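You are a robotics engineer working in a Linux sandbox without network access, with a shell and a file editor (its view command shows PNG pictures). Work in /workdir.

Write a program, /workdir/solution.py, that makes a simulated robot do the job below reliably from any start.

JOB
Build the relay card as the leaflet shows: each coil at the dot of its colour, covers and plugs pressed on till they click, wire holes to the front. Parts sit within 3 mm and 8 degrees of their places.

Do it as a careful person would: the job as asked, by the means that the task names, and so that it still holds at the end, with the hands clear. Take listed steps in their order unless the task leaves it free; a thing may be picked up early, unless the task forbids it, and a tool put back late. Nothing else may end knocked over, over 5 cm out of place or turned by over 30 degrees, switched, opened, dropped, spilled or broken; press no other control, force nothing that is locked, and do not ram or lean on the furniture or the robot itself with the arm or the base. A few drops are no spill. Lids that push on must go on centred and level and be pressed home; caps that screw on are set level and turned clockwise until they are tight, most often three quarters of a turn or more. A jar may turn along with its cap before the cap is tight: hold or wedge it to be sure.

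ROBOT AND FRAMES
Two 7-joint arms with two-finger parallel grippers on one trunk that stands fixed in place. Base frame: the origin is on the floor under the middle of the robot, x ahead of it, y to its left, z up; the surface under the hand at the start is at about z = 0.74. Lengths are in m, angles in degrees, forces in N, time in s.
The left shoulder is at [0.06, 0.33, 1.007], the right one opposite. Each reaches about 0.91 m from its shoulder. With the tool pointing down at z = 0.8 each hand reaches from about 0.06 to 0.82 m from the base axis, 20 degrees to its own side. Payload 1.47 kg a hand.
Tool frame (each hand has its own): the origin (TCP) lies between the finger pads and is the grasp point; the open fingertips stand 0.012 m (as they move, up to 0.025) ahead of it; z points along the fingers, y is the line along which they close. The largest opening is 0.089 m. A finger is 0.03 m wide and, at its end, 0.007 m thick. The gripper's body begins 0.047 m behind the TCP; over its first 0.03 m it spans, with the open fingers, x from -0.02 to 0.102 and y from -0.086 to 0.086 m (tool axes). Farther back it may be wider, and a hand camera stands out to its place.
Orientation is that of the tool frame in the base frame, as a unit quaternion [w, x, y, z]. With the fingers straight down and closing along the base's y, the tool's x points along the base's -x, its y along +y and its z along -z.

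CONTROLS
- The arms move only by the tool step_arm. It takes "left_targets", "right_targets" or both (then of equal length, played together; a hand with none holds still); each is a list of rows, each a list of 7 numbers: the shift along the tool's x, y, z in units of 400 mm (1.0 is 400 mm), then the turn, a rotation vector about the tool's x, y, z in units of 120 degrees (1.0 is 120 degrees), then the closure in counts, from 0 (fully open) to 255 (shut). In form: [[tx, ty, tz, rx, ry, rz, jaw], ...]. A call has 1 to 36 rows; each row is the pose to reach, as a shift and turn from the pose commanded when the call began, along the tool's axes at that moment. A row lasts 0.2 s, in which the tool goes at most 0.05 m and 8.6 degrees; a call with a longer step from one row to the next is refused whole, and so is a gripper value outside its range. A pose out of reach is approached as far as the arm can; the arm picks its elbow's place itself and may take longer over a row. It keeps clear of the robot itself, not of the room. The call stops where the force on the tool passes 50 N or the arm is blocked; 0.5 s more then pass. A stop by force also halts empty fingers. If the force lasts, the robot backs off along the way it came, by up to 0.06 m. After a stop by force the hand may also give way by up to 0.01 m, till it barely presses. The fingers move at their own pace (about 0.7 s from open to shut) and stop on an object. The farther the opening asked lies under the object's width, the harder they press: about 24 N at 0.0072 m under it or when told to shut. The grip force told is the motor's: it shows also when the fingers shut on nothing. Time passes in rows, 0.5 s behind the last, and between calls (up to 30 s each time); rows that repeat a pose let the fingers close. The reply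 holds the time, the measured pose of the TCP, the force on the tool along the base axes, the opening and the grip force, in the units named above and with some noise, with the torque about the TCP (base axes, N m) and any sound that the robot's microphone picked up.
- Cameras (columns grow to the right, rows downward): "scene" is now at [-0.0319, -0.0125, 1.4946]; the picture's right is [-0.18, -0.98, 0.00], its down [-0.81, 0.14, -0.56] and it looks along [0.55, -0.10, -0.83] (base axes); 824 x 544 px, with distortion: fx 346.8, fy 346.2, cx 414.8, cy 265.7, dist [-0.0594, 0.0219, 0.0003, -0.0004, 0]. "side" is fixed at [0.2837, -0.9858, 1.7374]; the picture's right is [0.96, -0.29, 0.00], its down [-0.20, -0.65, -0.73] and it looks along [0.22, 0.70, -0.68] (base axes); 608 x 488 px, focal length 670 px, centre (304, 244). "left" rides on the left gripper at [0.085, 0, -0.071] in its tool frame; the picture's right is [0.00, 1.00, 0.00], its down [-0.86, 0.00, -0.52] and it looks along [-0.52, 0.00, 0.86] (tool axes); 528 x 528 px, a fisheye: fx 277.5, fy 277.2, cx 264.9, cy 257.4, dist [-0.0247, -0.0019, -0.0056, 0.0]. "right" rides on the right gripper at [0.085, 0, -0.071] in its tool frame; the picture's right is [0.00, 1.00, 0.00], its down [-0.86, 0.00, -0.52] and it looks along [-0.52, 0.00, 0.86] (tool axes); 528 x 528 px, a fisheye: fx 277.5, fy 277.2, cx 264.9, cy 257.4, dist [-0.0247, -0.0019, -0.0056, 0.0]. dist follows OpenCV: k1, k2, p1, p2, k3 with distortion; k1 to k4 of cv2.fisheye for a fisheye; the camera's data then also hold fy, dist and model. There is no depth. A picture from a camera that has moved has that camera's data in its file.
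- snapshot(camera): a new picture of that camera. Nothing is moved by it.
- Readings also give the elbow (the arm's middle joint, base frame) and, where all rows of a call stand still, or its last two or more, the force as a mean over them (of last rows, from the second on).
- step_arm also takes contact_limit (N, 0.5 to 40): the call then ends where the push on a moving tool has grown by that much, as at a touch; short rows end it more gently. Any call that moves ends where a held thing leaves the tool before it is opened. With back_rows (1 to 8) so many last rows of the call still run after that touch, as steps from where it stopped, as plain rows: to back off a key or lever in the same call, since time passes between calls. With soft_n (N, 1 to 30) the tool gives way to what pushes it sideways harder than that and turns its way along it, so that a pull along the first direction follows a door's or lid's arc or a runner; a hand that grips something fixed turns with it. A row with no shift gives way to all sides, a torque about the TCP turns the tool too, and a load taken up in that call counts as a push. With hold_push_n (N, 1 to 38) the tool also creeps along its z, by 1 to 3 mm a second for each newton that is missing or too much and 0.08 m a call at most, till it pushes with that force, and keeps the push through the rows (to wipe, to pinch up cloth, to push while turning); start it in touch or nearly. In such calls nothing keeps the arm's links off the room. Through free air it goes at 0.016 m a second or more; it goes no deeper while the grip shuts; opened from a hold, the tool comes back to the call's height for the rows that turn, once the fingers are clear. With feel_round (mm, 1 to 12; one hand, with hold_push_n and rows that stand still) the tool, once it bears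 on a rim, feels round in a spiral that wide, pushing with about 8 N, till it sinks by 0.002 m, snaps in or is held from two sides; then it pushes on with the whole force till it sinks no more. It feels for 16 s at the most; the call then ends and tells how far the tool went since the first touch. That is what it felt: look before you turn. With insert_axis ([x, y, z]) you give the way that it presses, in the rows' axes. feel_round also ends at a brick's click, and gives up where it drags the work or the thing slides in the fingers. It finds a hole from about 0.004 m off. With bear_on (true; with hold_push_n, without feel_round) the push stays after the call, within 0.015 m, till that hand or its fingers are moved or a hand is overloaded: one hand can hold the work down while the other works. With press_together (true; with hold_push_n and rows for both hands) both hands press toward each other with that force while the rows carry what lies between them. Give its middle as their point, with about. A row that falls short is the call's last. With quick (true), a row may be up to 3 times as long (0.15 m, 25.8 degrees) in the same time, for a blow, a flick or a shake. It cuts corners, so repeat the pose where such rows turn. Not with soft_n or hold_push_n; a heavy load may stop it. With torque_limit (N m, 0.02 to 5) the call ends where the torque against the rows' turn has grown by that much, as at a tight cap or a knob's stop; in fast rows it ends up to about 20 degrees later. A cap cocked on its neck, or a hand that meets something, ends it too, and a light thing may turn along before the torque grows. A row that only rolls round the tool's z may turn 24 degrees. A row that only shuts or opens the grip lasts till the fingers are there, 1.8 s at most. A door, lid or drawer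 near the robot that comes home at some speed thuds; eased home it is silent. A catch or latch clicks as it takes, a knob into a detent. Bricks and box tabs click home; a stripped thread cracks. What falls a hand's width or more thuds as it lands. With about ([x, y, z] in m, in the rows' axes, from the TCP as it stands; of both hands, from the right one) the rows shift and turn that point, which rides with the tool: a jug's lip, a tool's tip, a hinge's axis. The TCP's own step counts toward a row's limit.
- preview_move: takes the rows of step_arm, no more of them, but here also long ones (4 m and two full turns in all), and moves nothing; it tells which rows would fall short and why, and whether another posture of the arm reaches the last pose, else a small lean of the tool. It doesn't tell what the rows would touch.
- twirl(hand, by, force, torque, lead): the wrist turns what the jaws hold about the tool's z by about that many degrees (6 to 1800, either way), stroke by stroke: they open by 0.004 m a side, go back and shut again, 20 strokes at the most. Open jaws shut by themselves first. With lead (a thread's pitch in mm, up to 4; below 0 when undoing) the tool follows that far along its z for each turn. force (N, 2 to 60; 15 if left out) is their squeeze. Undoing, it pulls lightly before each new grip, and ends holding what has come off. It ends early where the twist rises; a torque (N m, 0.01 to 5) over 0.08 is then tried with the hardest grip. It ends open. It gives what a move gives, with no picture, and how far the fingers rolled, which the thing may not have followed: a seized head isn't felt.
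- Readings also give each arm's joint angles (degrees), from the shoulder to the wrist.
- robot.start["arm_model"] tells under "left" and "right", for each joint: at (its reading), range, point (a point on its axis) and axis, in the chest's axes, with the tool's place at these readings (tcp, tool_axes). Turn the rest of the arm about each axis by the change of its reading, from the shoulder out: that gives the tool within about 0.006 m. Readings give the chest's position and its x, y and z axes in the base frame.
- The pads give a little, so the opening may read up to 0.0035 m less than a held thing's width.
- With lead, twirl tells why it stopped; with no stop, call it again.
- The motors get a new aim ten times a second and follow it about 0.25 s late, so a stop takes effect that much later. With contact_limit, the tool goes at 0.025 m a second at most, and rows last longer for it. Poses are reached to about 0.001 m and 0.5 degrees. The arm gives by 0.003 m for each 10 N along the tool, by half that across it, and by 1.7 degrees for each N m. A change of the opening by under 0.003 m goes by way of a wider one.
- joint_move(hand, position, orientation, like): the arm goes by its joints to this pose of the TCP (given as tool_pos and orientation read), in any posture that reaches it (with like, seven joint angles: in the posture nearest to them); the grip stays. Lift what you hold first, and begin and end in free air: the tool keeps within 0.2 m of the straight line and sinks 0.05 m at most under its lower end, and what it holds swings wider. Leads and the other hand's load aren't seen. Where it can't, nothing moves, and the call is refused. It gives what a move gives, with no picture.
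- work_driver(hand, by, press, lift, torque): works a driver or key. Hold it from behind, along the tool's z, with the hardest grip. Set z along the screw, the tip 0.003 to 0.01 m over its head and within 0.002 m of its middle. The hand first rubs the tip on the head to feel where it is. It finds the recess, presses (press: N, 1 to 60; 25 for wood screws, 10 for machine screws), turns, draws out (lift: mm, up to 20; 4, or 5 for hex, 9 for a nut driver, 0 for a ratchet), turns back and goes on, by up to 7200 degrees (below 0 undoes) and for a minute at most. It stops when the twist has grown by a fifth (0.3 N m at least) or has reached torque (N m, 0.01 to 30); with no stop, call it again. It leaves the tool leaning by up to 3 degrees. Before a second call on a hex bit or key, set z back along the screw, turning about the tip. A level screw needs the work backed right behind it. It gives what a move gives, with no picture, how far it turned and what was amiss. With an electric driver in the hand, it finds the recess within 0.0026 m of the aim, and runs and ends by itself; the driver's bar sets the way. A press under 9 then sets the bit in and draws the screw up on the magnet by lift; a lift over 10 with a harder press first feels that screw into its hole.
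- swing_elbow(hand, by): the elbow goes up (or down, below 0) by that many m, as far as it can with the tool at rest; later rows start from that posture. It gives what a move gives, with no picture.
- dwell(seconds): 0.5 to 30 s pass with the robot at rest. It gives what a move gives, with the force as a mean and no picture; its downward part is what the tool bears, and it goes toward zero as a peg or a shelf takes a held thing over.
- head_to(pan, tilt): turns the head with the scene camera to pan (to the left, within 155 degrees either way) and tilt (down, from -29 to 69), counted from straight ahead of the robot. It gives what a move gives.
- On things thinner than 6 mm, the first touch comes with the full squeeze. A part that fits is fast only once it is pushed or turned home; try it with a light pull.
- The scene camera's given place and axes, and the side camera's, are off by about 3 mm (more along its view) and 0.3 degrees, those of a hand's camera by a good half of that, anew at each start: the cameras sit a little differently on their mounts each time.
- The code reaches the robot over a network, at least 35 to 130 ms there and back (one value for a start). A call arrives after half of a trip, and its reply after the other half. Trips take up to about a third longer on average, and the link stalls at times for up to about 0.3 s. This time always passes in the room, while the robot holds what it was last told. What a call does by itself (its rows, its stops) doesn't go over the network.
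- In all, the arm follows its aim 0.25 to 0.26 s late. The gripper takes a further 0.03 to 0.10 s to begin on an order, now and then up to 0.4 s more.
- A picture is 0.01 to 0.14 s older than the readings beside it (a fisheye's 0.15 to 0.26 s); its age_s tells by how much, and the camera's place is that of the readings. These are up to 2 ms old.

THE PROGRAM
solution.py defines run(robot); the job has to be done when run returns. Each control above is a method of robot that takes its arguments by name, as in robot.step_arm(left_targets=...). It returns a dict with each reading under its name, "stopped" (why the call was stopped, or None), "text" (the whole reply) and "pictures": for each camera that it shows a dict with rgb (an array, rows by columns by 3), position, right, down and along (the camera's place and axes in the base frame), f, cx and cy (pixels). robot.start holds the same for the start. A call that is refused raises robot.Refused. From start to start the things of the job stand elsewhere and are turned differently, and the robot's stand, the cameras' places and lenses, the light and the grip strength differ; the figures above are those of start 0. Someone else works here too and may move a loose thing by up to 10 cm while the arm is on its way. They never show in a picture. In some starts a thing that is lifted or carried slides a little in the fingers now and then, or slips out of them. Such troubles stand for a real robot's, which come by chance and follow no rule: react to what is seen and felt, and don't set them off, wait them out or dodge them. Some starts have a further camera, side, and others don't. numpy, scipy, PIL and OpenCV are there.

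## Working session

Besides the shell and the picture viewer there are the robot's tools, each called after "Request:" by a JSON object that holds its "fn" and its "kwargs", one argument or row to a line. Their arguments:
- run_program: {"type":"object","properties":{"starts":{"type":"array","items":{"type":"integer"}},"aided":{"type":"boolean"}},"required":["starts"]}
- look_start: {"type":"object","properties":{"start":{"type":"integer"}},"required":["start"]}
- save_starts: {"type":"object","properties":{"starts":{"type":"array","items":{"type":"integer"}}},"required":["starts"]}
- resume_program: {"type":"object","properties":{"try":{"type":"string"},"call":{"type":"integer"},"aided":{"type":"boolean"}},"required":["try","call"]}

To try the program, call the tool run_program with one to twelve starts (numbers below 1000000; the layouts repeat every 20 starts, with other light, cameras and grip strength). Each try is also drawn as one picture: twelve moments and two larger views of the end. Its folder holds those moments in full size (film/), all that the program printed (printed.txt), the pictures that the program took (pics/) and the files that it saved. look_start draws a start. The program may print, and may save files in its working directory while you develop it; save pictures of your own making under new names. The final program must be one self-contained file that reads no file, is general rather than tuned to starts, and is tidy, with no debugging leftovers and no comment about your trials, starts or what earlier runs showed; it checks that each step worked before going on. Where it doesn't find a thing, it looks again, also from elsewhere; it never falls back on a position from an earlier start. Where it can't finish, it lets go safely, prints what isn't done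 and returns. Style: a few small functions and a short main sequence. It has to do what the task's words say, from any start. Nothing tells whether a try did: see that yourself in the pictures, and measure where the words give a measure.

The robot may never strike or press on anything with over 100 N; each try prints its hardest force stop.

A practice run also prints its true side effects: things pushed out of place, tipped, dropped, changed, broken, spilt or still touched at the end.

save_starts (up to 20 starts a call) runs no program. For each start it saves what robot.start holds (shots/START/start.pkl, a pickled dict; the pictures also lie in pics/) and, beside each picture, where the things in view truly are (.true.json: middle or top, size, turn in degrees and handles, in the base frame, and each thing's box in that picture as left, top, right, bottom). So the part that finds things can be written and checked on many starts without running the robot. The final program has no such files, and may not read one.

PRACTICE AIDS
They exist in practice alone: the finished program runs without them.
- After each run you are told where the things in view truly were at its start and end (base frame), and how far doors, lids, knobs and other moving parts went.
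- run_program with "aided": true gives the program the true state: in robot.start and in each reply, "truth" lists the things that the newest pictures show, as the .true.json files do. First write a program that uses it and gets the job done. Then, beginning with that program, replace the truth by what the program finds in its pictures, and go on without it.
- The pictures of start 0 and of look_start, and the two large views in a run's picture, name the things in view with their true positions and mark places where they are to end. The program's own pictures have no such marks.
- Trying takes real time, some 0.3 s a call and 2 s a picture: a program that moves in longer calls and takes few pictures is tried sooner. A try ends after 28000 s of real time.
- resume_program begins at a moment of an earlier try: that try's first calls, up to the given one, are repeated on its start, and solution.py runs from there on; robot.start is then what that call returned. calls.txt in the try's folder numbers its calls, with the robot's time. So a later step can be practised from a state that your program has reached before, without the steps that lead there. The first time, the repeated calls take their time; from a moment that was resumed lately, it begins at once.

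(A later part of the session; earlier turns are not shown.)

```bash
cd /workdir && cat src/a_geometry.py src/b_vision.py
```

```text
"""Builds the relay card: coils, armatures, covers, then plugs.

Each part is found by fitting its shape to hand camera pictures, gripped where the fingers
have room, set in by feel, and checked by its click or in a new picture.
Lengths are in mm, angles in degrees, poses are 4 x 4 matrices in the base frame.
"""
import functools
import itertools
from collections import namedtuple

import cv2
import numpy as np
from numpy.linalg import inv, norm
from scipy.optimize import least_squares
from scipy.spatial.transform import Rotation


# ---------------------------------------------------------------- poses and shapes

def pose(shift=(0, 0, 0), turn=(0, 0, 0)):
    """Pose, or stack of poses, from a shift and a rotation vector."""
    shift, turn = np.broadcast_arrays(np.asarray(shift, float), np.asarray(turn, float))
    T = np.tile(np.eye(4), shift.shape[:-1] + (1, 1))
    T[..., :3, :3] = Rotation.from_rotvec(np.radians(turn)).as_matrix()
    T[..., :3, 3] = shift
    return T


def turn_of(T):
    return Rotation.from_matrix(T[..., :3, :3]).as_rotvec(degrees=True)


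def apply(T, points):
    return np.asarray(points) @ T[:3, :3].T + T[:3, 3]


def raised(T, height):
    return pose((0, 0, height)) @ T


def lean_of(T):
    """The angle between a pose's z and the upward vertical."""
    return np.degrees(np.arccos(np.clip(T[..., 2, 2], -1, 1)))


def unit(v):
    return v / (norm(v, axis=-1, keepdims=True) + 1e-9)


def lattice(*axes):
    return np.stack(np.meshgrid(*axes, indexing="ij"), -1).astype(float)


def rectangle(length, width, x=0, y=0):
    return np.array([(-1, -1), (1, -1), (1, 1), (-1, 1)]) * (length / 2, width / 2) + (x, y)


def circle(radius, x=0, y=0, corners=24):
    angle = np.arange(corners) * 2 * np.pi / corners
    return np.c_[x + radius * np.cos(angle), y + radius * np.sin(angle)]


def at_height(outline, z):
    return np.c_[outline, np.full(len(outline), z)]


def loop(corners):
    return list(zip(corners, np.roll(corners, -1, 0)))


class Prism:
    """An upright convex solid, with the name of its colour if that is telling; a shaded top doesn't show it."""

    def __init__(self, outline, bottom, top, colour=None, shaded=False):
        self.colour, self.shaded = colour, shaded
        self.foot, self.head = at_height(outline, bottom), at_height(outline, top)
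        self.low, self.high = self.foot.min(0), self.head.max(0)
        sides = unit(np.cross(np.roll(self.foot, -1, 0) - self.foot, (0, 0, 1)))
        self.normals = np.vstack([sides, (0, 0, 1), (0, 0, -1)])
        self.offsets = np.r_[(sides * self.foot).sum(1), top, -bottom]

    def lines(self):
        uprights = list(zip(self.foot, self.head)) if len(self.foot) == 4 else []
        return loop(self.foot) + loop(self.head) + uprights

    def patches(self, step):
        """Rows of point, normal and area that tile the surface."""
        def cuts(a, b):
            count = max(1, round(norm(b - a) / step))
            return np.linspace(a, b, 2 * count + 1)[1::2], norm(b - a) / count
        (xs, dx), (ys, dy), (zs, dz) = map(cuts, self.low, self.high)
        rows = [(*p[:2], z, *n, dz * cuts(a, b)[1]) for (a, b), n in zip(loop(self.foot), self.normals)
                for p in cuts(a, b)[0] for z in zs]
        for x, y in itertools.product(xs, ys):
            if (self.normals[:-2] @ (x, y, 0) < self.offsets[:-2]).all():
                rows += [(x, y, self.high[2], 0, 0, 1, dx * dy), (x, y, self.low[2], 0, 0, -1, dx * dy)]
        return np.array([row for row in rows if not (self.shaded and row[5] > 0)])

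    def hides(self, points, eye):
        slope = (eye - points) @ self.normals.T
        crossing = (self.offsets - 0.1 - points @ self.normals.T) / np.where(slope == 0, 1e-9, slope)
        return np.where(slope < 0, crossing, 0).max(1) < np.where(slope >= 0, crossing, 1).min(1)


def boxes(T, prisms):
    """The boxes round some prisms at a pose: for each, the map into its frame and its half size."""
    return np.float32([np.c_[inv(T @ pose((p.low + p.high) / 2))[:3], (p.high - p.low) / 2] for p in prisms])


def gaps(solids, points):
    """How far the nearest of the points is from each box; under 0 if it is inside."""
    local = solids[..., :3] @ np.float32(points).reshape(-1, 3).T + solids[..., 3:4]
    return (abs(local) - solids[..., 4:]).max(1).min(1)


SIGHTS = unit(np.array([v for v in lattice(*[range(-4, 5)] * 3).reshape(-1, 3) if abs(v).max() == 4]))
COLOURS = ("orange", "purple", "white", "green", "clear")


class Shape:
    """Sample points on the edges and coloured faces of some prisms and of marks on them."""

    def __init__(self, prisms, marks=(), step=2.0, contrast=1.0):
        self.prisms, self.contrast = prisms, contrast
        lines = [(*line, 0) for p in prisms for line in p.lines()]
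        lines += [(*line, 1) for mark in marks for line in loop(mark)]
        rows = []
        for a, b, is_mark in lines:
            count = max(1, round(norm(b - a) / step))
            rows += [(*p, *(b - a) / count, is_mark) for p in np.linspace(a, b, 2 * count + 1)[1::2]]
        rows = np.array(rows, np.float32)
        self.edges, self.runs, self.is_mark = rows[:, :3], rows[:, 3:6], rows[:, 6] > 0
        rows = np.array([(*row, COLOURS.index(p.colour)) for p in prisms if p.colour
                         for row in p.patches(1.5 * step)], np.float32).reshape(-1, 8)
        self.areas, self.colours = rows[:, 3:6] * rows[:, 6:7], rows[:, 7].astype(int)
        self.points = np.vstack([self.edges, rows[:, :3]])
        self.middle = (prisms[0].low + prisms[0].high) / 2
        self.seen_from = np.array([self.visible(self.points, self.middle + 160 * s) for s in SIGHTS])
        lengths, areas = self.weights(SIGHTS)
        self.length, self.area = lengths.sum(1).mean(), areas.sum(1).mean() + 1e-9

    def visible(self, points, eye):
        return ~np.any([p.hides(points, eye) for p in self.prisms], 0)

    def weights(self, sights):
        """Edge length and face area that each sample shows from these directions."""
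        seen, count = self.seen_from[(sights @ SIGHTS.T).argmax(1)], len(self.edges)
        lengths = np.sqrt(abs((self.runs ** 2).sum(1) - (sights @ self.runs.T) ** 2))
        return seen[:, :count] * lengths, seen[:, count:] * np.maximum(sights @ self.areas.T, 0)


# ---------------------------------------------------------------- the kit
# The card's frame has its origin in the middle of the board's top and x toward the back.
# A part's frame has its origin under it, and the card's axes once the part is in its seat.

class Kind(Shape):
    """A sort of part: its shape, the box that is gripped and its seat at a relay."""

    def __init__(self, name, colour, prisms, marks, grip, depth, seat, entry, two_way=False, clicks=False,
                 set_down=((0, 0, 0),), **look):
        super().__init__(prisms, marks, **look)
        self.name, self.seat, self.two_way, self.clicks = name, seat, two_way, clicks
        self.colour = colour               # the colour that gives it away
        self.grip = np.array(grip, float)  # size of the gripped box, which lies round the middle
        self.depth = depth                 # how far the fingertips should pass the middle
        self.entry = entry                 # height over its seat at which it can first touch
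        self.set_down = set_down           # leans from which it comes to stand when it is let go


def coil(colour):
    flange, white = np.clip(circle(14.1), (-12, -13), (12, 13)), colour == "white"
    prisms = [Prism(circle(9.7), 1.4, 17.6, "orange"), Prism(flange, 17.6, 19, colour),
              Prism(flange, 0, 1.4, colour, shaded=white)]
    marks = [at_height(rectangle(7.6, 7.6), z) for z in (0, 19)] + [at_height(rectangle(9.3, 25.6), 19)]
    return Kind(colour + " coil", "orange" if white else colour, prisms, marks,
                grip=(24, 26, 19), depth=1, seat=(14, 0, 8), entry=20, two_way=True, contrast=0.88)


COILS = {colour: coil(colour) for colour in ("white", "purple")}
ARMATURE = Kind("armature", "orange",
                [Prism(rectangle(12.2, 13.8), 2.7, 12.8, "orange"), Prism(rectangle(31, 21.6, 5.8), 0, 2.7)],
                [at_height(rectangle(3.8, 9.3, 15.5), z) for z in (0, 2.7)],
                grip=(12, 14, 10), depth=3.5, seat=(14.3, 0, 28.5), entry=8,
                set_down=[(0, 0, 0), *at_height(circle(25, corners=4), 0)], contrast=1.2)
COVER = Kind("cover", "clear", [Prism(rectangle(45.2, 34.5), 0, 41.6, "clear")], [],
             grip=(46, 35, 42), depth=0, seat=(19, 0, 4), entry=27, two_way=True, clicks=True, step=4.0, contrast=0.65)
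PLUG = Kind("plug", "green",
            [Prism(rectangle(14.8, 17.7), 8.2, 24, "green"), Prism(rectangle(7, 14, 1.5), 0, 8.2, "green")],
            [np.roll(at_height(rectangle(3.7, 5, y, 13.8), -7.4), 1, 1) for y in (-5.3, 0, 5.3)]
            + [at_height(circle(1.7, 1, y, 6), 24) for y in (-5.3, 0, 5.3)],
            grip=(15, 18, 16), depth=5, seat=(-39.5, 0, 1), entry=8, clicks=True,
            set_down=[(0, -1.5, 0)], step=1.7, contrast=0.68)
KINDS = (*COILS.values(), ARMATURE, COVER, PLUG)
TURNED_OVER = pose(2 * COVER.middle, (180, 0, 0))

RELAYS, DOT_X, MAT_Z, TABLE_Z = (90, 30, -30, -90), -15.5, -3, -12
CARD_HEIGHT = 740 - TABLE_Z
CARD = Shape([Prism(rectangle(110, 260), MAT_Z, 0)]
             + [Prism(rectangle(length, width, x, y), bottom, top) for y in RELAYS
                for length, width, x, bottom, top in [(49, 37.6, 19, 0, 4), (41, 30, 19, 4, 8),
                                                      (7, 7, 14, 8, 28), (2, 20, 29.7, 8, 28),
                                                      (2, 8, 29.7, 28, 36), (13.2, 20, -38, 0, 8)]]
             + [Prism(rectangle(8, 196, x), MAT_Z, 6) for x in (-59, 59)]
             + [Prism(rectangle(60, 8, 0, y), MAT_Z, 6) for y in (-134, 134)],
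             [at_height(circle(8.2, DOT_X, y), 0) for y in RELAYS]
             + [at_height(circle(3.15, x, y, 16), 0) for x in (-49, 49) for y in (-124, 124)], step=10.0)
GROUND = [Prism(rectangle(110, 260), -99, 0), Prism(rectangle(280, 600, -40), -99, MAT_Z),
          Prism(rectangle(3000, 3000), -200, TABLE_Z)]
TRAY = (GROUND
        + [Prism(rectangle(28, 14, -110, y), MAT_Z, 5) for y in (85, 140, 195, 250)]
        + [Prism(rectangle(14, 21, -128.5, y), MAT_Z, 4.5) for y in (-60, -110, -160, -210)]
        + [Prism(rectangle(6.5, 6.5, x, y), MAT_Z, 5) for x in (0, 55) for y in (200, 255)])


class Part:
    """A kind at a pose, with how well the pictures agree."""

    def __init__(self, kind, T, score=1.0):
        self.kind, self.pose, self.score, self.middle = kind, T, score, apply(T, kind.middle)

    def distance(self, other):
        return norm(self.middle - other.middle)

    def cuts_into(self, other):
        return gaps(boxes(other.pose, other.kind.prisms), apply(self.pose, self.kind.points)).min() < -4.5



# ---------------------------------------------------------------- pictures

def tip_reach(opening):
    """How far the fingertips stand ahead of the TCP."""
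    return np.sqrt(55 ** 2 - (opening / 2 - 9) ** 2) - 30.2


def hand_boxes(opening):
    """Opposite corners, in the tool frame, of the pads, their backs, the knuckles, body and camera."""
    y, z = opening / 2, tip_reach(opening)
    finger = [((-15, y, z - 38), (15, y + 7, z)), ((-9, y, z - 40), (9, y + 13, z - 6.5)),
              ((-14, y, z - 56), (14, y + 26, z - 39)), ((-9, y, z - 80), (9, min(y + 49, 86), z - 52))]
    fingers = [np.array(box) * (1, side, 1) for box in finger for side in (1, -1)]
    return fingers + [np.array(box) for box in [((-32, -53, -70), (32, 53, -45)),
                                                ((-60, -53, -200), (45, 53, -70)),
                                                ((45, -19, -110), (105, 19, -59))]]


def ramp(value, low, high):
    return np.clip((value - low) / (high - low), 0, 1)


class View:
    """A picture with its camera model and its maps of colours and edges.

    The correction is a shift and turn of the camera and changes of its f, cx and cy.
    """

    def __init__(self, picture, card=None, correction=np.zeros(9), tool=None, opening=None):
        self.picture = picture
        self.mount = pose(np.multiply(picture["position"], 1000),
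                          turn_of(np.array([picture[k] for k in ("right", "down", "along")]).T))
        self.correct(correction)
        rgb = picture["rgb"].astype(np.float32)
        self.valid = np.ones(rgb.shape[:2], np.float32)
        if tool is not None:
            self.mask_hand(tool, opening)
        rgb = cv2.GaussianBlur(rgb / self.grey(rgb, card), (0, 0), 0.55)
        self.map_colours(rgb)
        self.map_edges(rgb)

    def correct(self, correction):
        self.pose, self.lens = self.mount @ pose(correction[:3], correction[3:6]), correction[6:]
        return self

    def pixels(self, local):
        """Pixels of points given in the camera's frame."""
        p, k = self.picture, [float(v) for v in self.picture["dist"]]
        df, du, dv = map(float, self.lens)
        x, y, z = np.moveaxis(local, -1, 0)
        radius = np.hypot(x, y) + 1e-6
        angle = np.arctan2(radius, z)
        if p["model"] != "fisheye":
            angle, k = np.tan(np.minimum(angle, 1.1)), (k[0], k[1], k[4], 0)
        square = angle * angle
        scale = angle * (1 + square * (k[0] + square * (k[1] + square * (k[2] + square * k[3])))) / radius
        return np.stack([p["cx"] + du + (p["f"] + df) * scale * x, p["cy"] + dv + (p["fy"] + df) * scale * y], -1)

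    def project(self, points):
        return self.pixels(apply(inv(self.pose), points))

    def sample(self, image, points):
        """Values of an image at a grid of points of the base frame."""
        return cv2.remap(image, self.project(points).astype(np.float32), None, cv2.INTER_LINEAR)

    def mask_hand(self, tool, opening):
        lit = cv2.medianBlur(self.picture["rgb"].max(2), 9) > 6
        self.valid *= cv2.fillConvexPoly(np.zeros_like(self.valid), cv2.convexHull(cv2.findNonZero(lit * np.uint8(1))), 1)
        for low, high in hand_boxes(opening)[:-2]:
            corners = lattice(*np.linspace(low, high, 3).T).reshape(-1, 3)
            outline = cv2.convexHull(self.project(apply(tool, corners)).round().astype(np.int32))
            cv2.fillConvexPoly(self.valid, outline, 0)
        self.valid = cv2.erode(self.valid, np.ones((5, 5)), borderValue=0)

    def grey(self, rgb, card):
        """The commonest bluish tint where the mat lies, or else the colour of the picture's greyest parts."""
        if card is not None:
            mat = apply(card, lattice(range(-170, 100, 10), range(-290, 300, 10), [MAT_Z])[:, :, 0])
            seen = self.sample(self.valid, mat) > 0.99
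            seen[10:25, 15:44] = False
            if seen.sum() > 30:
                samples = self.sample(cv2.blur(rgb, (3, 3)), mat)[seen] + 1
                tints = np.log(samples[:, 2] / samples[:, 1])
                alike = abs(tints - tints[tints >= np.percentile(tints, 40), None]) < 0.012
< truncated lines 313-324 >
...(np.hypot(red, blue), 0.3, 0.2),
            green=ramp(-np.maximum(red, blue), 0.13, 0.24) * (0.68 + 0.32 * ramp(vivid, 0.24, 0.36)),
            clear=ramp(abs(warm), 0.025, 0.055) * ramp(abs(warm + 0.17), 0.47, 0.39)
            * ramp(abs(blue + 0.1), 0.14, 0.09) * ramp(abs(g + 0.3), 0.7, 0.55))
        self.votes = (np.array([self.colours[name] for name in COLOURS]) - 0.5) * self.valid

    def map_edges(self, rgb):
        mixed = rgb @ np.float32([(0.33, 0.5, 1.2), (0.34, -1, 0), (0.33, 0.5, -1.2)])
        self.slopes = [cv2.Scharr(mixed, -1, *order) / 32 for order in ((1, 0), (0, 1))]
        du, dv = self.slopes
        angle = np.arctan2(2 * (du * dv).sum(2), (du * du - dv * dv).sum(2)) / 2
        strength = 1000 * np.sqrt((du * du + dv * dv).sum(2))
        edges = cv2.Canny(np.int16(strength * np.cos(angle)), np.int16(strength * np.sin(angle)), 14, 24,
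                          L2gradient=True) > 0
        self.distances = np.array([cv2.distanceTransform(
            np.uint8(~(edges & (abs(np.sin(angle - i * np.pi / 8)) > 0.92))), cv2.DIST_L2, 3) for i in range(8)],
            np.float16)

    def match_edges(self, shape, T, reach):
        """Indices of the shape's edge samples, the pixels of the edges found near them, their normals."""
        index = np.flatnonzero(shape.visible(shape.edges, apply(inv(T), self.pose[:3, 3])))
        at = self.project(apply(T, shape.edges[index]))
        normals = unit(self.project(apply(T, (shape.edges + 0.1 * shape.runs)[index])) - at)[:, ::-1] * (1, -1)
        steps = np.arange(-reach - 0.5, reach + 0.6, 0.5)
        line = np.float32(at[:, None] + steps[:, None] * normals[:, None])
        strength = norm(sum(cv2.remap(slope, line, None, cv2.INTER_CUBIC) * normals[:, None, i:i + 1]
                            for i, slope in enumerate(self.slopes)), axis=2)
        before, here, after = strength[:, :-2], strength[:, 1:-1], strength[:, 2:]
        peaks = (here > before) & (here >= after) & (here > 0.013)
        best = (peaks * np.sqrt(here) * np.exp(-(steps[1:-1] / reach) ** 2)).argmax(1)
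        before, here, after, found = (a[np.arange(len(best)), best] for a in (before, here, after, peaks))
        offset = steps[best + 1] + 0.25 * (after - before) / np.maximum(2 * here - before - after, 1e-9)
        found &= cv2.remap(self.valid, line, None, cv2.INTER_NEAREST).min(1) > 0
        return index[found], (at + offset[:, None] * normals)[found], normals[found]

    def misses(self, shape, T, match):
        index, pixels, normals = match
        return ((self.project(apply(T, shape.edges[index])) - pixels) * normals).sum(1)

    def evidence(self, shape, poses, slack):
        """For each pose: the edge length in view, that found within slack mm, and the vote on its colours."""
        local = np.float32(inv(self.pose) @ np.reshape(poses, (-1, 4, 4)))
        turn, shift = local[:, :3, :3].transpose(0, 2, 1), local[:, None, :3, 3]
        middle = np.float32(shape.middle) @ turn + shift[:, 0]
        lengths, areas = shape.weights(-unit(np.einsum("kij,kj->ki", turn, middle)))
        u, v = np.moveaxis(np.clip(self.pixels(shape.points @ turn + shift) + 0.5, 0,
                                   np.subtract(self.valid.shape[::-1], 1)).astype(np.int32), -1, 0)
        stretch = self.pixels(middle[0] + np.eye(3, dtype=np.float32)) - self.pixels(middle[0])
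        runs, count = shape.runs @ (turn @ stretch), len(shape.edges)
        way = np.rint(np.arctan2(runs[..., 1], runs[..., 0]) * (8 / np.pi)).astype(np.int32) % 8
        off = self.distances[way, v[:, :count], u[:, :count]] / max(slack * norm(stretch) / 1.4, 1.3)
        lengths = lengths * self.valid[v[:, :count], u[:, :count]]
        votes = areas * self.votes[shape.colours, v[:, count:], u[:, count:]]
        return lengths.sum(1), (lengths * np.exp(-off ** 2 / 2)).sum(1), votes.sum(1)


# ---------------------------------------------------------------- fitting shapes to pictures

FOUND, SURE = 0.58, 0.8  # agreements at which a part is likely, and certain


def agreement(shape, poses, views, slack=0.6):
    """How well edges and colours fit: about 1 for a part in plain sight, under 0 for none."""
    shown, found, votes = np.mean([view.evidence(shape, poses, slack) for view in views], 0)
    return ((found - 0.4 * shown) / shape.length + votes / shape.area) / shape.contrast


def shows(views, kind, T, margin):
    """Whether the views show a part at this pose, and by some margin better than anywhere just beside it."""
    shifts = np.vstack([(0, 0, 0)] + [at_height(circle(radius, corners=12), 0) for radius in (4.5, 7, 11)])
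    scores = agreement(kind, pose(shifts) @ T, views, 1)
    return scores[0] > max(scores[1:].max() + margin, 0.05)


def nudged(shape, poses, steps, axes):
    """The poses shifted, and turned about the shape's middle, by steps along the given axes."""
    steps = np.asarray(steps)
    change = pose(steps[..., :3] @ axes.T, steps[..., 3:] @ axes.T)
    middle = poses[..., :3, :3] @ shape.middle + poses[..., :3, 3]
    change[..., :3, 3] += middle - np.einsum("...ij,...j->...i", change[..., :3, :3], middle)
    return change @ poses


def climb(shape, seeds, views, spread, axes=np.eye(3)):
    """Improves the most promising seeds by ever smaller random steps; returns the best few."""
    random, slack = np.random.default_rng(0), max(spread[:3])
    scores = agreement(shape, seeds, views, slack)
    for keep, scale in [(20, 1), (14, 0.8), (10, 0.6), (7, 0.45), (5, 0.3), (3, 0.2)]:
        seeds = seeds[np.argsort(-scores)[:keep]]
        brood = min(150, 280 // len(seeds))
        steps = random.normal(size=(len(seeds), brood, 6)) * (random.random((len(seeds), brood, 6)) < 0.6)
        steps[:, 0] = 0
        tries = nudged(shape, np.repeat(seeds, brood, 0), steps.reshape(-1, 6) * spread * scale, axes)
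        scores = agreement(shape, tries, views, slack * scale * 0.8).reshape(-1, brood)
        seeds, scores = tries[np.arange(len(seeds)) * brood + scores.argmax(1)], scores.max(1)
    return seeds[np.argsort(-scores)]


def refine(shape, start, views, freedom=(5, 5, 5, 20, 20, 20), axes=np.eye(3)):
    """Pulls the shape's edges onto those of the pictures, each way as far as its freedom allows."""
    step = np.zeros(6)
    for reach in (3, 2.5, 2, 1.5, 1.5):
        poses = nudged(shape, start, step + 0.01 * np.eye(7, 6, -1), axes)
        matches = [view.match_edges(shape, poses[0], reach) for view in views]
        misses = np.array([np.concatenate([v.misses(shape, T, m) for v, m in zip(views, matches)]) for T in poses])
        slopes, prior, change = (misses[1:] - misses[0]) / 0.01, 1 / np.square(freedom), np.zeros(6)
        for _ in range(3):
            weighted = slopes / (1 + ((misses[0] + change @ slopes) * 3 / reach) ** 2)
            change = -np.linalg.solve(weighted @ slopes.T + np.diag(prior), weighted @ misses[0] + prior * step)
        step += change
    return nudged(shape, start, step, axes)


def aligned(shape, T, direction):
    """The pose turned so that its nearest axis lies along the direction, and the angle that took."""
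    along = direction @ T[:3, :3]
    axis = abs(along).argmax()
    angle = np.degrees(np.arccos(min(abs(along[axis]), 1)))
    turn = unit(np.cross(T[:3, axis] * np.sign(along[axis]), direction)) * angle
    return nudged(shape, T, (0, 0, 0, *turn), np.eye(3)), angle


def settle(kind, T, views):
    """The part refined from a rough pose; one that is nearly level is taken to be level."""
    T = refine(kind, T, views)
    level, lean = aligned(kind, T, np.array([0, 0, 1]))
    if lean < 6:
        T = refine(kind, level, views, (5, 5, 5, 0.001, 0.001, 20))
    return Part(kind, T, agreement(kind, T, views)[0] + 0.03 * (lean < 6) + 0.03 * (T[2, 2] > 0.7))


def allowance(part, views):
    """A factor that makes up for the colour that a toppled part hides from the views."""
    kind, sights = part.kind, unit(apply(inv(part.pose), [view.pose[:3, 3] for view in views]))
    usual, shown = (kind.weights(s)[1].sum(1).mean() + kind.area for s in (SIGHTS[SIGHTS[:, 2] > 0.7], sights))
    return max(usual / shown, 1)


FACES_DOWN = pose(turn=[(0, 0, 0), (90, 0, 0), (-90, 0, 0), (0, 90, 0), (0, -90, 0), (180, 0, 0)])
TOPPLED = np.vstack([pose(turn=at_height(circle(lean, corners=4), 0)) for lean in (90, 115, 150)] + [FACES_DOWN[5:]])
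YAWS = pose(turn=[(0, 0, yaw) for yaw in range(0, 360, 15)])
LEANS = pose(turn=np.vstack([(0, 0, 0), at_height(circle(24, corners=6), 0)]))


def fit_part(kind, spot, views, card, thorough):
    """The best fit of a part near a spot: standing level or, if thorough, also leaning or turned over."""
    def search(place, attitudes, lean):
        seeds = (place @ attitudes @ pose(-kind.middle)).reshape(-1, 4, 4)
        return climb(kind, seeds, views, [kind.grip.max() / 12 + 1] * 3 + [lean, lean, 8])[:2]

    def best_of(poses, count):
        fits = [settle(kind, T, views) for T in poses[np.argsort(-agreement(kind, poses, views))[:count]]]
        for fit in fits:
            fit.score += 0.04 * min(gaps(boxes(card, GROUND), apply(fit.pose, kind.edges)).min() + 2, 0)
        return max(fits, key=lambda fit: fit.score)

    place = pose(spot + [(0, 0, 3), (0, 0, -5)]).reshape(2, 1, 1, 4, 4)
    fit = best_of(search(place, YAWS, 0), 2)
    if thorough and (fit.score > -0.1 or kind is ARMATURE):
        fit = best_of(np.vstack([[fit.pose], search(place, LEANS[:, None] @ YAWS, 8),
                                 search(place, YAWS[:, None] @ TOPPLED, 10)]), 3)
    if thorough and fit.score * allowance(fit, views) > 0.4:
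        middle = fit.pose @ pose(kind.middle)
        fit = best_of(np.vstack([[fit.pose]] + [search(middle, face @ YAWS[::6], 4) for face in FACES_DOWN]), 5)
    return Part(kind, fit.pose, fit.score * allowance(fit, views))


def find_spots(kind, views, card, area):
    """Places in an area of the card's frame where the views agree on a part's colours."""
    grid = apply(card, lattice(np.arange(*area[0], 2), np.arange(*area[1], 2),
                               kind.middle[2] + np.arange(TABLE_Z, 30, 4.5)))
    width = int(kind.grip.min() / 4) * 2 + 1

    def shares(images, width):
        return np.array([cv2.blur(view.sample(image, grid.reshape(len(grid), -1, 3)).reshape(grid.shape[:3]),
                                  (width, width)) for view, image in zip(views, images)])
    names = [kind.colour, *{p.colour for p in kind.prisms} - {None, kind.colour}]
    colours = np.array([[ramp(view.colours[name], 0.68, 1) for name in names] for view in views])
    seen = shares([view.valid for view in views], width) > 0.9
    main, every = (seen * shares(images, width) for images in (colours[:, 0], colours.max(1)))
    twice_seen = np.sort(main, 0)[-2]
    votes = cv2.blur(every.sum(0) / np.maximum(seen.sum(0), 2) * np.minimum(15 * twice_seen, 1) + main.mean(0) / 4,
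                     (width, width))
    for _ in range(16):
        peak = np.unravel_index(votes.argmax(), votes.shape)
        if votes[peak] < 0.32:
            return
        yield grid[peak]
        votes[norm((grid - grid[peak])[..., :2], axis=-1) < 0.75 * kind.grip.max() + 3] = 0


def best_views(views, spot):
    """The three nearest views that show a spot, and any that are about as near as the nearest."""
    around = lattice((-8, 0, 8), (-8, 0, 8), [0])[:, :, 0] + spot
    costs = [norm(view.pose[:3, 3] - spot) - 500 * view.sample(view.valid, around).mean() for view in views]
    return [view for view, cost in zip(views, costs) if cost <= max(*sorted(costs)[:3], min(costs) + 25)]


def find_parts(views, card, spots, known, wanted):
    """The parts at some pairs of kind and spot, other than those known.

    Those that plainly stand need no thorough fit, unless they are of the wanted kind.
    """
    parts = list(known)

    def apart(kind, spot):
        return all(norm((spot - p.middle) * (1, 1, 0.8)) > 0.45 * (kind.grip.min() + p.kind.grip.min()) for p in parts)

    for thorough, least in ((False, 0.92), (True, FOUND)):
        fits = [fit_part(kind, spot, best_views(views, spot), card, thorough or kind is wanted)
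                for kind, spot in spots if apart(kind, spot)]
        for fit in sorted(fits, key=lambda part: -part.score):
            if fit.score > least and apart(fit.kind, fit.middle) and not any(map(fit.cuts_into, parts)):
                parts.append(fit)
    return parts[len(known):]


def find_card(view, height):
    """The card's rough pose in a picture of the whole table, or None."""
    grid = lattice(range(150, 900, 2), range(-600, 600, 2), [height])[:, :, 0]
    green = np.uint8(view.sample(view.colours["green"] * view.valid, grid) > 0.5)
    outlines = cv2.findContours(cv2.morphologyEx(green, cv2.MORPH_CLOSE, np.ones((7, 7))),
                                cv2.RETR_EXTERNAL, cv2.CHAIN_APPROX_SIMPLE)[0]
    for outline in outlines:
        (v, u), sides, angle = cv2.minAreaRect(outline)
        if 110 < max(sides) < 145 and 38 < min(sides) < 70:
            yaw = -angle + (0 if sides[0] > sides[1] else 90)
            seeds = pose(grid[round(u), round(v)], [(0, 0, yaw), (0, 0, yaw + 180)])
            return climb(CARD, seeds, [view], (4, 4, 0, 0, 0, 1))[0]
    return None


def find_leaflet(view, card):
    """Slabs that lean back from wherever something big and white rises behind the mat."""
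    grid = lattice(range(106, 400, 2), range(-500, 500, 2), [TABLE_Z])[:, :, 0]
    white = np.uint8(view.sample(view.colours["white"], apply(card, grid)) > 0.5)
    white = cv2.morphologyEx(cv2.morphologyEx(white, cv2.MORPH_CLOSE, np.ones((5, 5))), cv2.MORPH_OPEN, np.ones((9, 23)))
    slabs = []
    for column in range(0, white.shape[1], 20):
        rows = np.flatnonzero(white[:, column:column + 20].any(1))
        if len(rows):
            foot = card @ pose(grid[rows[0], column + 10], (0, 18, 0))
            slabs.append(boxes(foot, [Prism(rectangle(100, 44, 35), 0, 300)]))
    return slabs


def calibrate(views, card):
    """The camera's correction and the card's pose, from the card's dots and pads in several views."""
    matches = []
    for view in views:
        T = refine(CARD, climb(CARD, card[None], [view], (4, 4, 1.5, 0, 0, 1))[0], [view], (5, 5, 5, 1, 1, 3))
        match = view.match_edges(CARD, T, 2)
        matches.append([column[CARD.is_mark[match[0]]] for column in match])

    def moved(x):
        return card @ pose(x[9:12], (0, 0, x[12]))

    def misses(x):
        prior = x[:9] / (2, 2, 3, 0.25, 0.25, 0.25, 1, 1, 1)
        return np.concatenate([v.correct(x[:9]).misses(CARD, moved(x), m) for v, m in zip(views, matches)]
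                              + [np.repeat(0.1 * prior, 25)])
    fit = least_squares(misses, least_squares(misses, np.zeros(13), loss="soft_l1").x, loss="cauchy", f_scale=0.3)
    good = len(fit.fun) > 500 and np.percentile(abs(fit.fun), 75) < 0.6
    return (fit.x[:9], moved(fit.x)) if good else None
```

```bash
cd /workdir && cat src/c_arm.py src/d_bench.py
```

```text
# ---------------------------------------------------------------- arms

DOWN, CAMERA, WIDEST = pose(turn=(0, 180, 0)), np.array([85, 0, -71]), 89
TOUCH, BY_FEEL = 4, {"contact_limit", "hold_push_n"}


class Setback(Exception):
    """A step didn't go as it should."""


@functools.lru_cache
def hand_points(opening):
    """Points all over the hand, closer together on the fingers."""
    grids = [lattice(*map(np.linspace, low, high, np.int32(abs(high - low) / (4 if high[2] > 0 else 14) + 2)))
             for low, high in hand_boxes(opening)]
    return np.vstack([grid.reshape(-1, 3) for grid in grids])


def viewpoint(camera, yaw, tilt=0):
    """The tool's pose that puts its camera at a place, looking ahead along the yaw."""
    return pose(camera, (0, 0, yaw)) @ pose(turn=(0, -tilt, 0)) @ DOWN @ pose(-CAMERA)


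class Arm:
    """One arm: its newest readings, its joints' geometry and its moves."""

    def __init__(self, robot, name):
        self.robot, self.name, self.side = robot, name, 1 if name == "left" else -1
        model = {key: np.array(value) for key, value in robot.start["arm_model"][name].items()}
        self.zero, self.axes = model["at"], model["axis"]
        self.low, self.high = model["range"].T + [(8, 8, 120, 43, 8, 8, 4), (-8, -8, -120, -2, -8, -8, -4)]
        self.pivots, tcp = (1000 * (model[key] + robot.start["chest position"]) for key in ("point", "tcp"))
        self.home = pose(tcp, turn_of(model["tool_axes"].T))
        self.correction, self.asked_opening = np.zeros(9), WIDEST
        self.note(robot.start)
        self.aim = self.tool

    def note(self, reply):
        def read(key):
            return np.array(reply[f"{self.name}_{key}"])
        turn = Rotation.from_quat(np.roll(read("orientation"), -1)).as_rotvec(degrees=True)
        self.tool, self.joints = pose(1000 * read("tool_pos"), turn), read("joint angles")
        self.opening, self.force = 1000 * read("gripper_width"), read("contact_force")
        return reply

    def forward(self, joints):
        """The tool's pose at these joint angles, and how it changes with each of them."""
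        links = pose(self.pivots, self.axes * (joints - self.zero)[:, None]) @ pose(-self.pivots)
        chain = list(itertools.accumulate(links, np.matmul))
        tool = chain[-1] @ self.home
        axes = np.array([T[:3, :3] @ axis for T, axis in zip(chain, self.axes)])
        levers = tool[:3, 3] - list(map(apply, chain, self.pivots))
        return tool, np.c_[np.radians(np.cross(axes, levers)), axes].T

    def solve(self, target, joints):
        """Joint angles near the given ones that reach a pose well within their limits, or None."""
        for _ in range(30):
            tool, slopes = self.forward(joints)
            miss = np.r_[target[:3, 3] - tool[:3, 3], turn_of(target @ inv(tool))]
            if norm(miss) < 0.3:
                joints = np.r_[joints[:6], (joints[6] + 180) % 360 - 180]
                return joints if ((self.low < joints) & (joints < self.high)).all() else None
            step = slopes.T @ np.linalg.solve(slopes @ slopes.T + 0.01 * np.eye(6), miss)
            joints = joints + step * min(1, 15 / abs(step).max())
        return None

    def posture(self, target):
        """Joint angles that reach a pose with the elbow up, or None."""
        x, y, _ = target[:3, 3] - self.pivots[0]
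        bearing = np.degrees(np.arctan2(y, x))
        yaw = np.degrees(np.arctan2(-target[1, 0] - target[0, 1], target[1, 1] - target[0, 0]))
        return self.solve(target, np.array([-self.side * bearing, 10, 0, 125, 0, 45, self.side * (yaw - bearing) - 180]))

    def command(self, control, target, **arguments):
        """Runs a control toward a pose and keeps track of the pose that is then commanded."""
        reply = self.note(control(**arguments))
        self.aim = self.tool if reply["stopped"] or "hold_push_n" in arguments else target
        if reply["stopped"] and ("left the tool" in reply["stopped"] or not arguments.keys() & BY_FEEL):
            raise Setback(reply["stopped"])
        miss = norm((self.tool - self.aim)[:3, 3])
        if miss > 4:
            self.aim = self.tool
        if miss > 15:
            raise Setback(f"the {self.name} arm fell short")
        return reply

    def move(self, target, opening=None, rest=0, **options):
        """Goes straight to a pose, slowly if by feel, and rests there for some rows."""
        self.asked_opening = self.asked_opening if opening is None else opening
        change = inv(self.aim) @ target
        shift, turn = change[:3, 3], turn_of(change)
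        count = min(int(max(norm(shift) / (3.5 if options else 22), norm(turn) / 5)) + 1, 30)
        shares = np.r_[np.sin(np.linspace(0, np.pi / 2, count + 1)[1:]) ** 2, np.ones(rest)]
        jaw = round(255 * (1 - self.asked_opening / WIDEST))
        rows = [np.r_[share * shift / 400, share * turn / 120, jaw].tolist() for share in shares]
        return self.command(self.robot.step_arm, target, **{self.name + "_targets": rows}, **options)

    def sink(self, height):
        """Goes straight down to a height, or till something is touched."""
        return self.move(raised(self.aim, height - self.aim[2, 3]), contact_limit=TOUCH)

    def swing(self, way, postures):
        """Rises to the first pose of a way and goes on by the joints; tells whether the robot took that way."""
        if way[0][2, 3] > self.aim[2, 3] + 1:
            self.move(way[0])
        for T, joints in zip(way[1:], postures[1:]):
            turn = np.roll(Rotation.from_matrix(T[:3, :3]).as_quat(), 1)
            try:
                self.command(self.robot.joint_move, T, hand=self.name, position=(T[:3, 3] / 1000).tolist(),
                             orientation=turn.tolist(), like=joints.tolist())
            except self.robot.Refused:
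                return False
        return True

    def travel(self, target, solids, opening=None, load=np.zeros((0, 3))):
        """Goes up, across and down to a pose, as low as the solids allow; if need be, with the arm drawn in."""
        points = np.vstack([hand_points(round(max(self.opening, opening or 0))), load])
        heights = np.array([0, 12, 25, 40, 55, 70, 90, 120, 160, 220]) + min(self.aim[2, 3], target[2, 3])
        drawn_in = pose((330, 200 * self.side, 900), (0, 0, 160 * self.side)) @ DOWN
        for height, stops in itertools.product(heights, ([target], [drawn_in, target])):
            way = [raised(T, max(0, height - T[2, 3])) for T in (self.aim, *stops)]
            postures = [self.solve(way[0], self.joints) if height > self.aim[2, 3] else self.joints,
                        *map(self.posture, way[1:])]
            if any(joints is None for joints in postures):
                continue
            passed = np.linspace(postures[:-1], postures[1:], 20).reshape(-1, 7)
            if all(gaps(solids, apply(self.forward(joints)[0], points)).min() > 3 for joints in passed):
                if self.swing(way, postures):
                    return self.move(target, opening, rest=2)
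        raise Setback("there is no free way")

    def look(self, card):
        picture = self.robot.snapshot(camera=self.name)["pictures"][self.name]
        return View(picture, card, self.correction, self.tool, self.opening)


# ---------------------------------------------------------------- the bench

class Bench:
    """What is known of the table: the card, the tall things round it and the parts."""

    def __init__(self, robot):
        self.robot, self.arms = robot, [Arm(robot, "left"), Arm(robot, "right")]
        self.arm, self.card, self.setbacks = None, None, 0
        self.seats, self.seated, self.loose = [], [], []
        self.tall = boxes(np.eye(4), [Prism(rectangle(150, 150, 60, y), 0, 1100) for y in (330, -330)])

    def empty_seats(self):
        return [seat for seat in self.seats if seat not in self.seated]

    def arms_in_turn(self):
        return sorted(self.arms, key=lambda arm: arm is not self.arm)

    def place(self, part):
        return apply(inv(self.card), part.middle)

    def solids(self, without=None):
        return np.vstack([self.tall, boxes(self.card, CARD.prisms + TRAY)]
                         + [boxes(p.pose, p.kind.prisms) for p in self.loose + self.seated if p is not without])

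    def travel(self, target, opening=None, **load):
        """Takes the working arm to a pose, over everything that lies on the table."""
        low_things = boxes(np.eye(4), [Prism(rectangle(3000, 3000), 0, CARD_HEIGHT + 48)])
        self.arm.travel(target, np.vstack([self.tall, low_things]), opening, **load)

    def park(self):
        if self.arm:
            self.travel(pose((350, self.arm.side * 480, 1000), (0, 0, self.arm.side * 90)) @ DOWN, 0)
        self.arm = None

    def use(self, arm):
        """Makes an arm the working one, once the other is out of its way."""
        if arm is not self.arm:
            self.park()
            self.arm = arm

    def can_reach(self, arm, tool):
        """Whether an arm takes a pose with ease, its hand and wrist clear of tall things and the other shoulder."""
        wrist = apply(tool, (0, 0, -270))
        if (norm((wrist - arm.pivots[0] * (1, -1, 1))[:2]) < 280
                or gaps(self.tall, wrist)[2:].min(initial=999) < norm((wrist - tool[:3, 3])[:2]) / 2
                or gaps(self.tall, apply(tool, hand_points(40))).min() < 5):
            return False
        joints = arm.posture(tool)
        return joints is not None and abs(joints[6]) < 165

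    def look_from(self, tools):
        views = []
        for tool in tools:
            if self.can_reach(self.arm, tool):
                self.travel(tool, 0)
                views.append(self.arm.look(self.card))
        return views

    def find_card(self):
        """Finds the card and the leaflet with the head's camera."""
        for arm in self.arms:
            self.use(arm)
        self.park()
        for pan, tilt in ((0, 55), (20, 50), (-20, 50), (0, 65)):
            self.robot.head_to(pan=pan, tilt=tilt)
            picture = self.robot.snapshot(camera="scene")["pictures"]["scene"]
            self.card = find_card(View(picture), CARD_HEIGHT)
            if self.card is not None:
                self.tall = np.vstack([self.tall] + find_leaflet(View(picture, self.card), self.card))
                return
        raise Setback("the card isn't in sight")

    def measure_card(self, arm):
        """Measures the card, and the errors of a hand's camera, from all sides; returns those views."""
        self.use(arm)
        middle, views = apply(self.card, (-5, 35 * arm.side, 0)), []
        for turn in (0, 25, -20):
            views += self.look_from(
                viewpoint(apply(pose(middle, (0, 0, yaw * arm.side + turn)), camera), yaw * arm.side + turn, tilt)
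                for yaw, camera, tilt in [(20, (-50, 0, 165), 0), (90, (-135, 0, 135), 25),
                                          (180, (-45, 0, 165), 0), (260, (-135, 0, 135), 25)])
            result = len(views) > 2 and calibrate(views, self.card)
            if result:
                arm.correction, self.card = result
                return [view.correct(arm.correction) for view in views]
        raise Setback("the card can't be measured")

    def lacks(self, kind):
        """Whether the card needs more of a kind than have been clearly seen."""
        return sum(p.kind is kind for p in self.seats) > sum(p.kind is kind and p.score > SURE
                                                             for p in self.loose + self.seated)

    def update(self, views, area, wanted=None):
        """Replaces the loose parts in an area of the card's frame by those that the views show.

        A cover's open side doesn't show, so it is taken to face the way it was last known to.
        """
        def inside(part):
            return all(low + 10 < value < high - 10 for value, (low, high) in zip(self.place(part), area))
        expected = [part for part in self.loose if inside(part) and part is not wanted] + ([wanted] if wanted else [])
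        spots = [(kind, spot) for kind in KINDS for spot in find_spots(kind, views, self.card, area)]
        spots += [(part.kind, part.middle) for part in expected]
        found = find_parts(views, self.card, spots, self.seated, wanted and wanted.kind)
        for old, new in itertools.product(expected, found):
            if old.kind is new.kind is COVER and old.distance(new) < 25 and old.pose[:3, 2] @ new.pose[:3, 2] < -0.7:
                new.pose = new.pose @ TURNED_OVER
        self.loose = found + [old for old in self.loose
                              if not inside(old) and all(old.distance(new) > 12 for new in found)]
        self.loose = [part for part in self.loose if part.score > SURE or self.lacks(part.kind)]

    def survey(self, arm):
        """Looks over an arm's half of the table, from other places after each setback."""
        self.use(arm)
        shift = (0, 40, -30)[self.setbacks % 3]
        places = [(20, -70), (-150, -70), (-150, 70), (20, 70), (20, 200), (-150, 200), (-150, 310), (20, 310)]
        views = self.look_from(viewpoint(apply(self.card, (x + shift / 2, (y + shift) * arm.side, 195)), 90 * arm.side)
                               for x, y in places)
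        self.update(views, [(-320, 240), sorted((-20 * arm.side, 480 * arm.side))])

    def looks_at(self, spot):
        """Yields pairs of close views of a spot, each from another side, and in another order after each setback."""
        yaws = np.roll([90, 180, 270, 0, 135, 225, 315, 45], -self.setbacks)
        for arm, height, tilt, yaw in itertools.product(self.arms_in_turn(), (152, 185), (0, 25), yaws):
            above = pose((*spot[:2], self.card[2, 3] + height), (0, 0, yaw * arm.side))
            tools = [viewpoint(apply(above, (-80, aside, 0)), yaw * arm.side, tilt) for aside in (55, -55)]
            if all(self.can_reach(arm, tool) for tool in tools):
                self.use(arm)
                yield self.look_from(sorted(tools, key=lambda tool: norm((tool - arm.tool)[:3, 3])))

    def area_round(self, spot):
        return [(middle - 55, middle + 55) for middle in apply(inv(self.card), spot)[:2]]

    def measure(self, part):
        """A loose part as close views show it now, and those views. A doubtful or toppled one gets more of them."""
        views, seen = [], None
        for pair in itertools.islice(self.looks_at(part.middle), 3):
            views += pair
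            self.update(views, self.area_round(part.middle), part)
            seen = min((other for other in self.loose if other.kind is part.kind and part.distance(other) < 30),
                       key=part.distance, default=None)
            if seen and seen.score > SURE and (lean_of(seen.pose) < 45 or len(views) > 2):
                break
        if not (views and seen):
            raise Setback(f"the {part.kind.name} is no longer where it was")
        return seen, views

    def inspect(self):
        """Checks the uppermost parts that no click holds; one not seen in its seat counts as missing."""
        views = [self.arm.look(self.card)]
        uppermost = {round(self.place(part)[1]): part for part in self.seated}
        for part in (part for part in uppermost.values() if not part.kind.clicks):
            for views in itertools.chain([views], itertools.islice(self.looks_at(part.middle), 3)):
                seen = settle(part.kind, part.pose, views)
                if (seen.score > 0.5 and shows(views, part.kind, seen.pose, 0.1) and part.distance(seen) < 2.5
                        and norm(turn_of(seen.pose @ inv(part.pose))) < 6):
                    break
            else:
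                self.seated.remove(part)

    def take_stock(self):
        """After a setback: checks the card, then searches the table and between the relays for what is missing."""
        self.inspect()
        for arm in self.arms_in_turn():
            if any(map(self.lacks, KINDS)):
                self.survey(arm)
        for spot in apply(self.card, [(15, y, 0) for y in (60, 0, -60)]):
            if any(map(self.lacks, KINDS)):
                for views in itertools.islice(self.looks_at(spot), 1):
                    self.update(views, self.area_round(spot))


def seats_of(views, card):
    """All parts at their places on the card, in the leaflet's order; a coil has the colour of its dot."""
    def coil_at(y):
        dot = apply(card, lattice(DOT_X + np.arange(-4, 5), y + np.arange(-4, 5), [0])[:, :, 0])
        purple = max(view.sample(view.colours["purple"] * view.valid, dot).mean() for view in views)
        return COILS["purple" if purple > 0.5 else "white"]
    order = [(coil_at(y), y) for y in RELAYS] + list(itertools.product((ARMATURE, COVER, PLUG), RELAYS))
    return [Part(kind, card @ pose(np.add(kind.seat, (0, y, 0)))) for kind, y in order]
```

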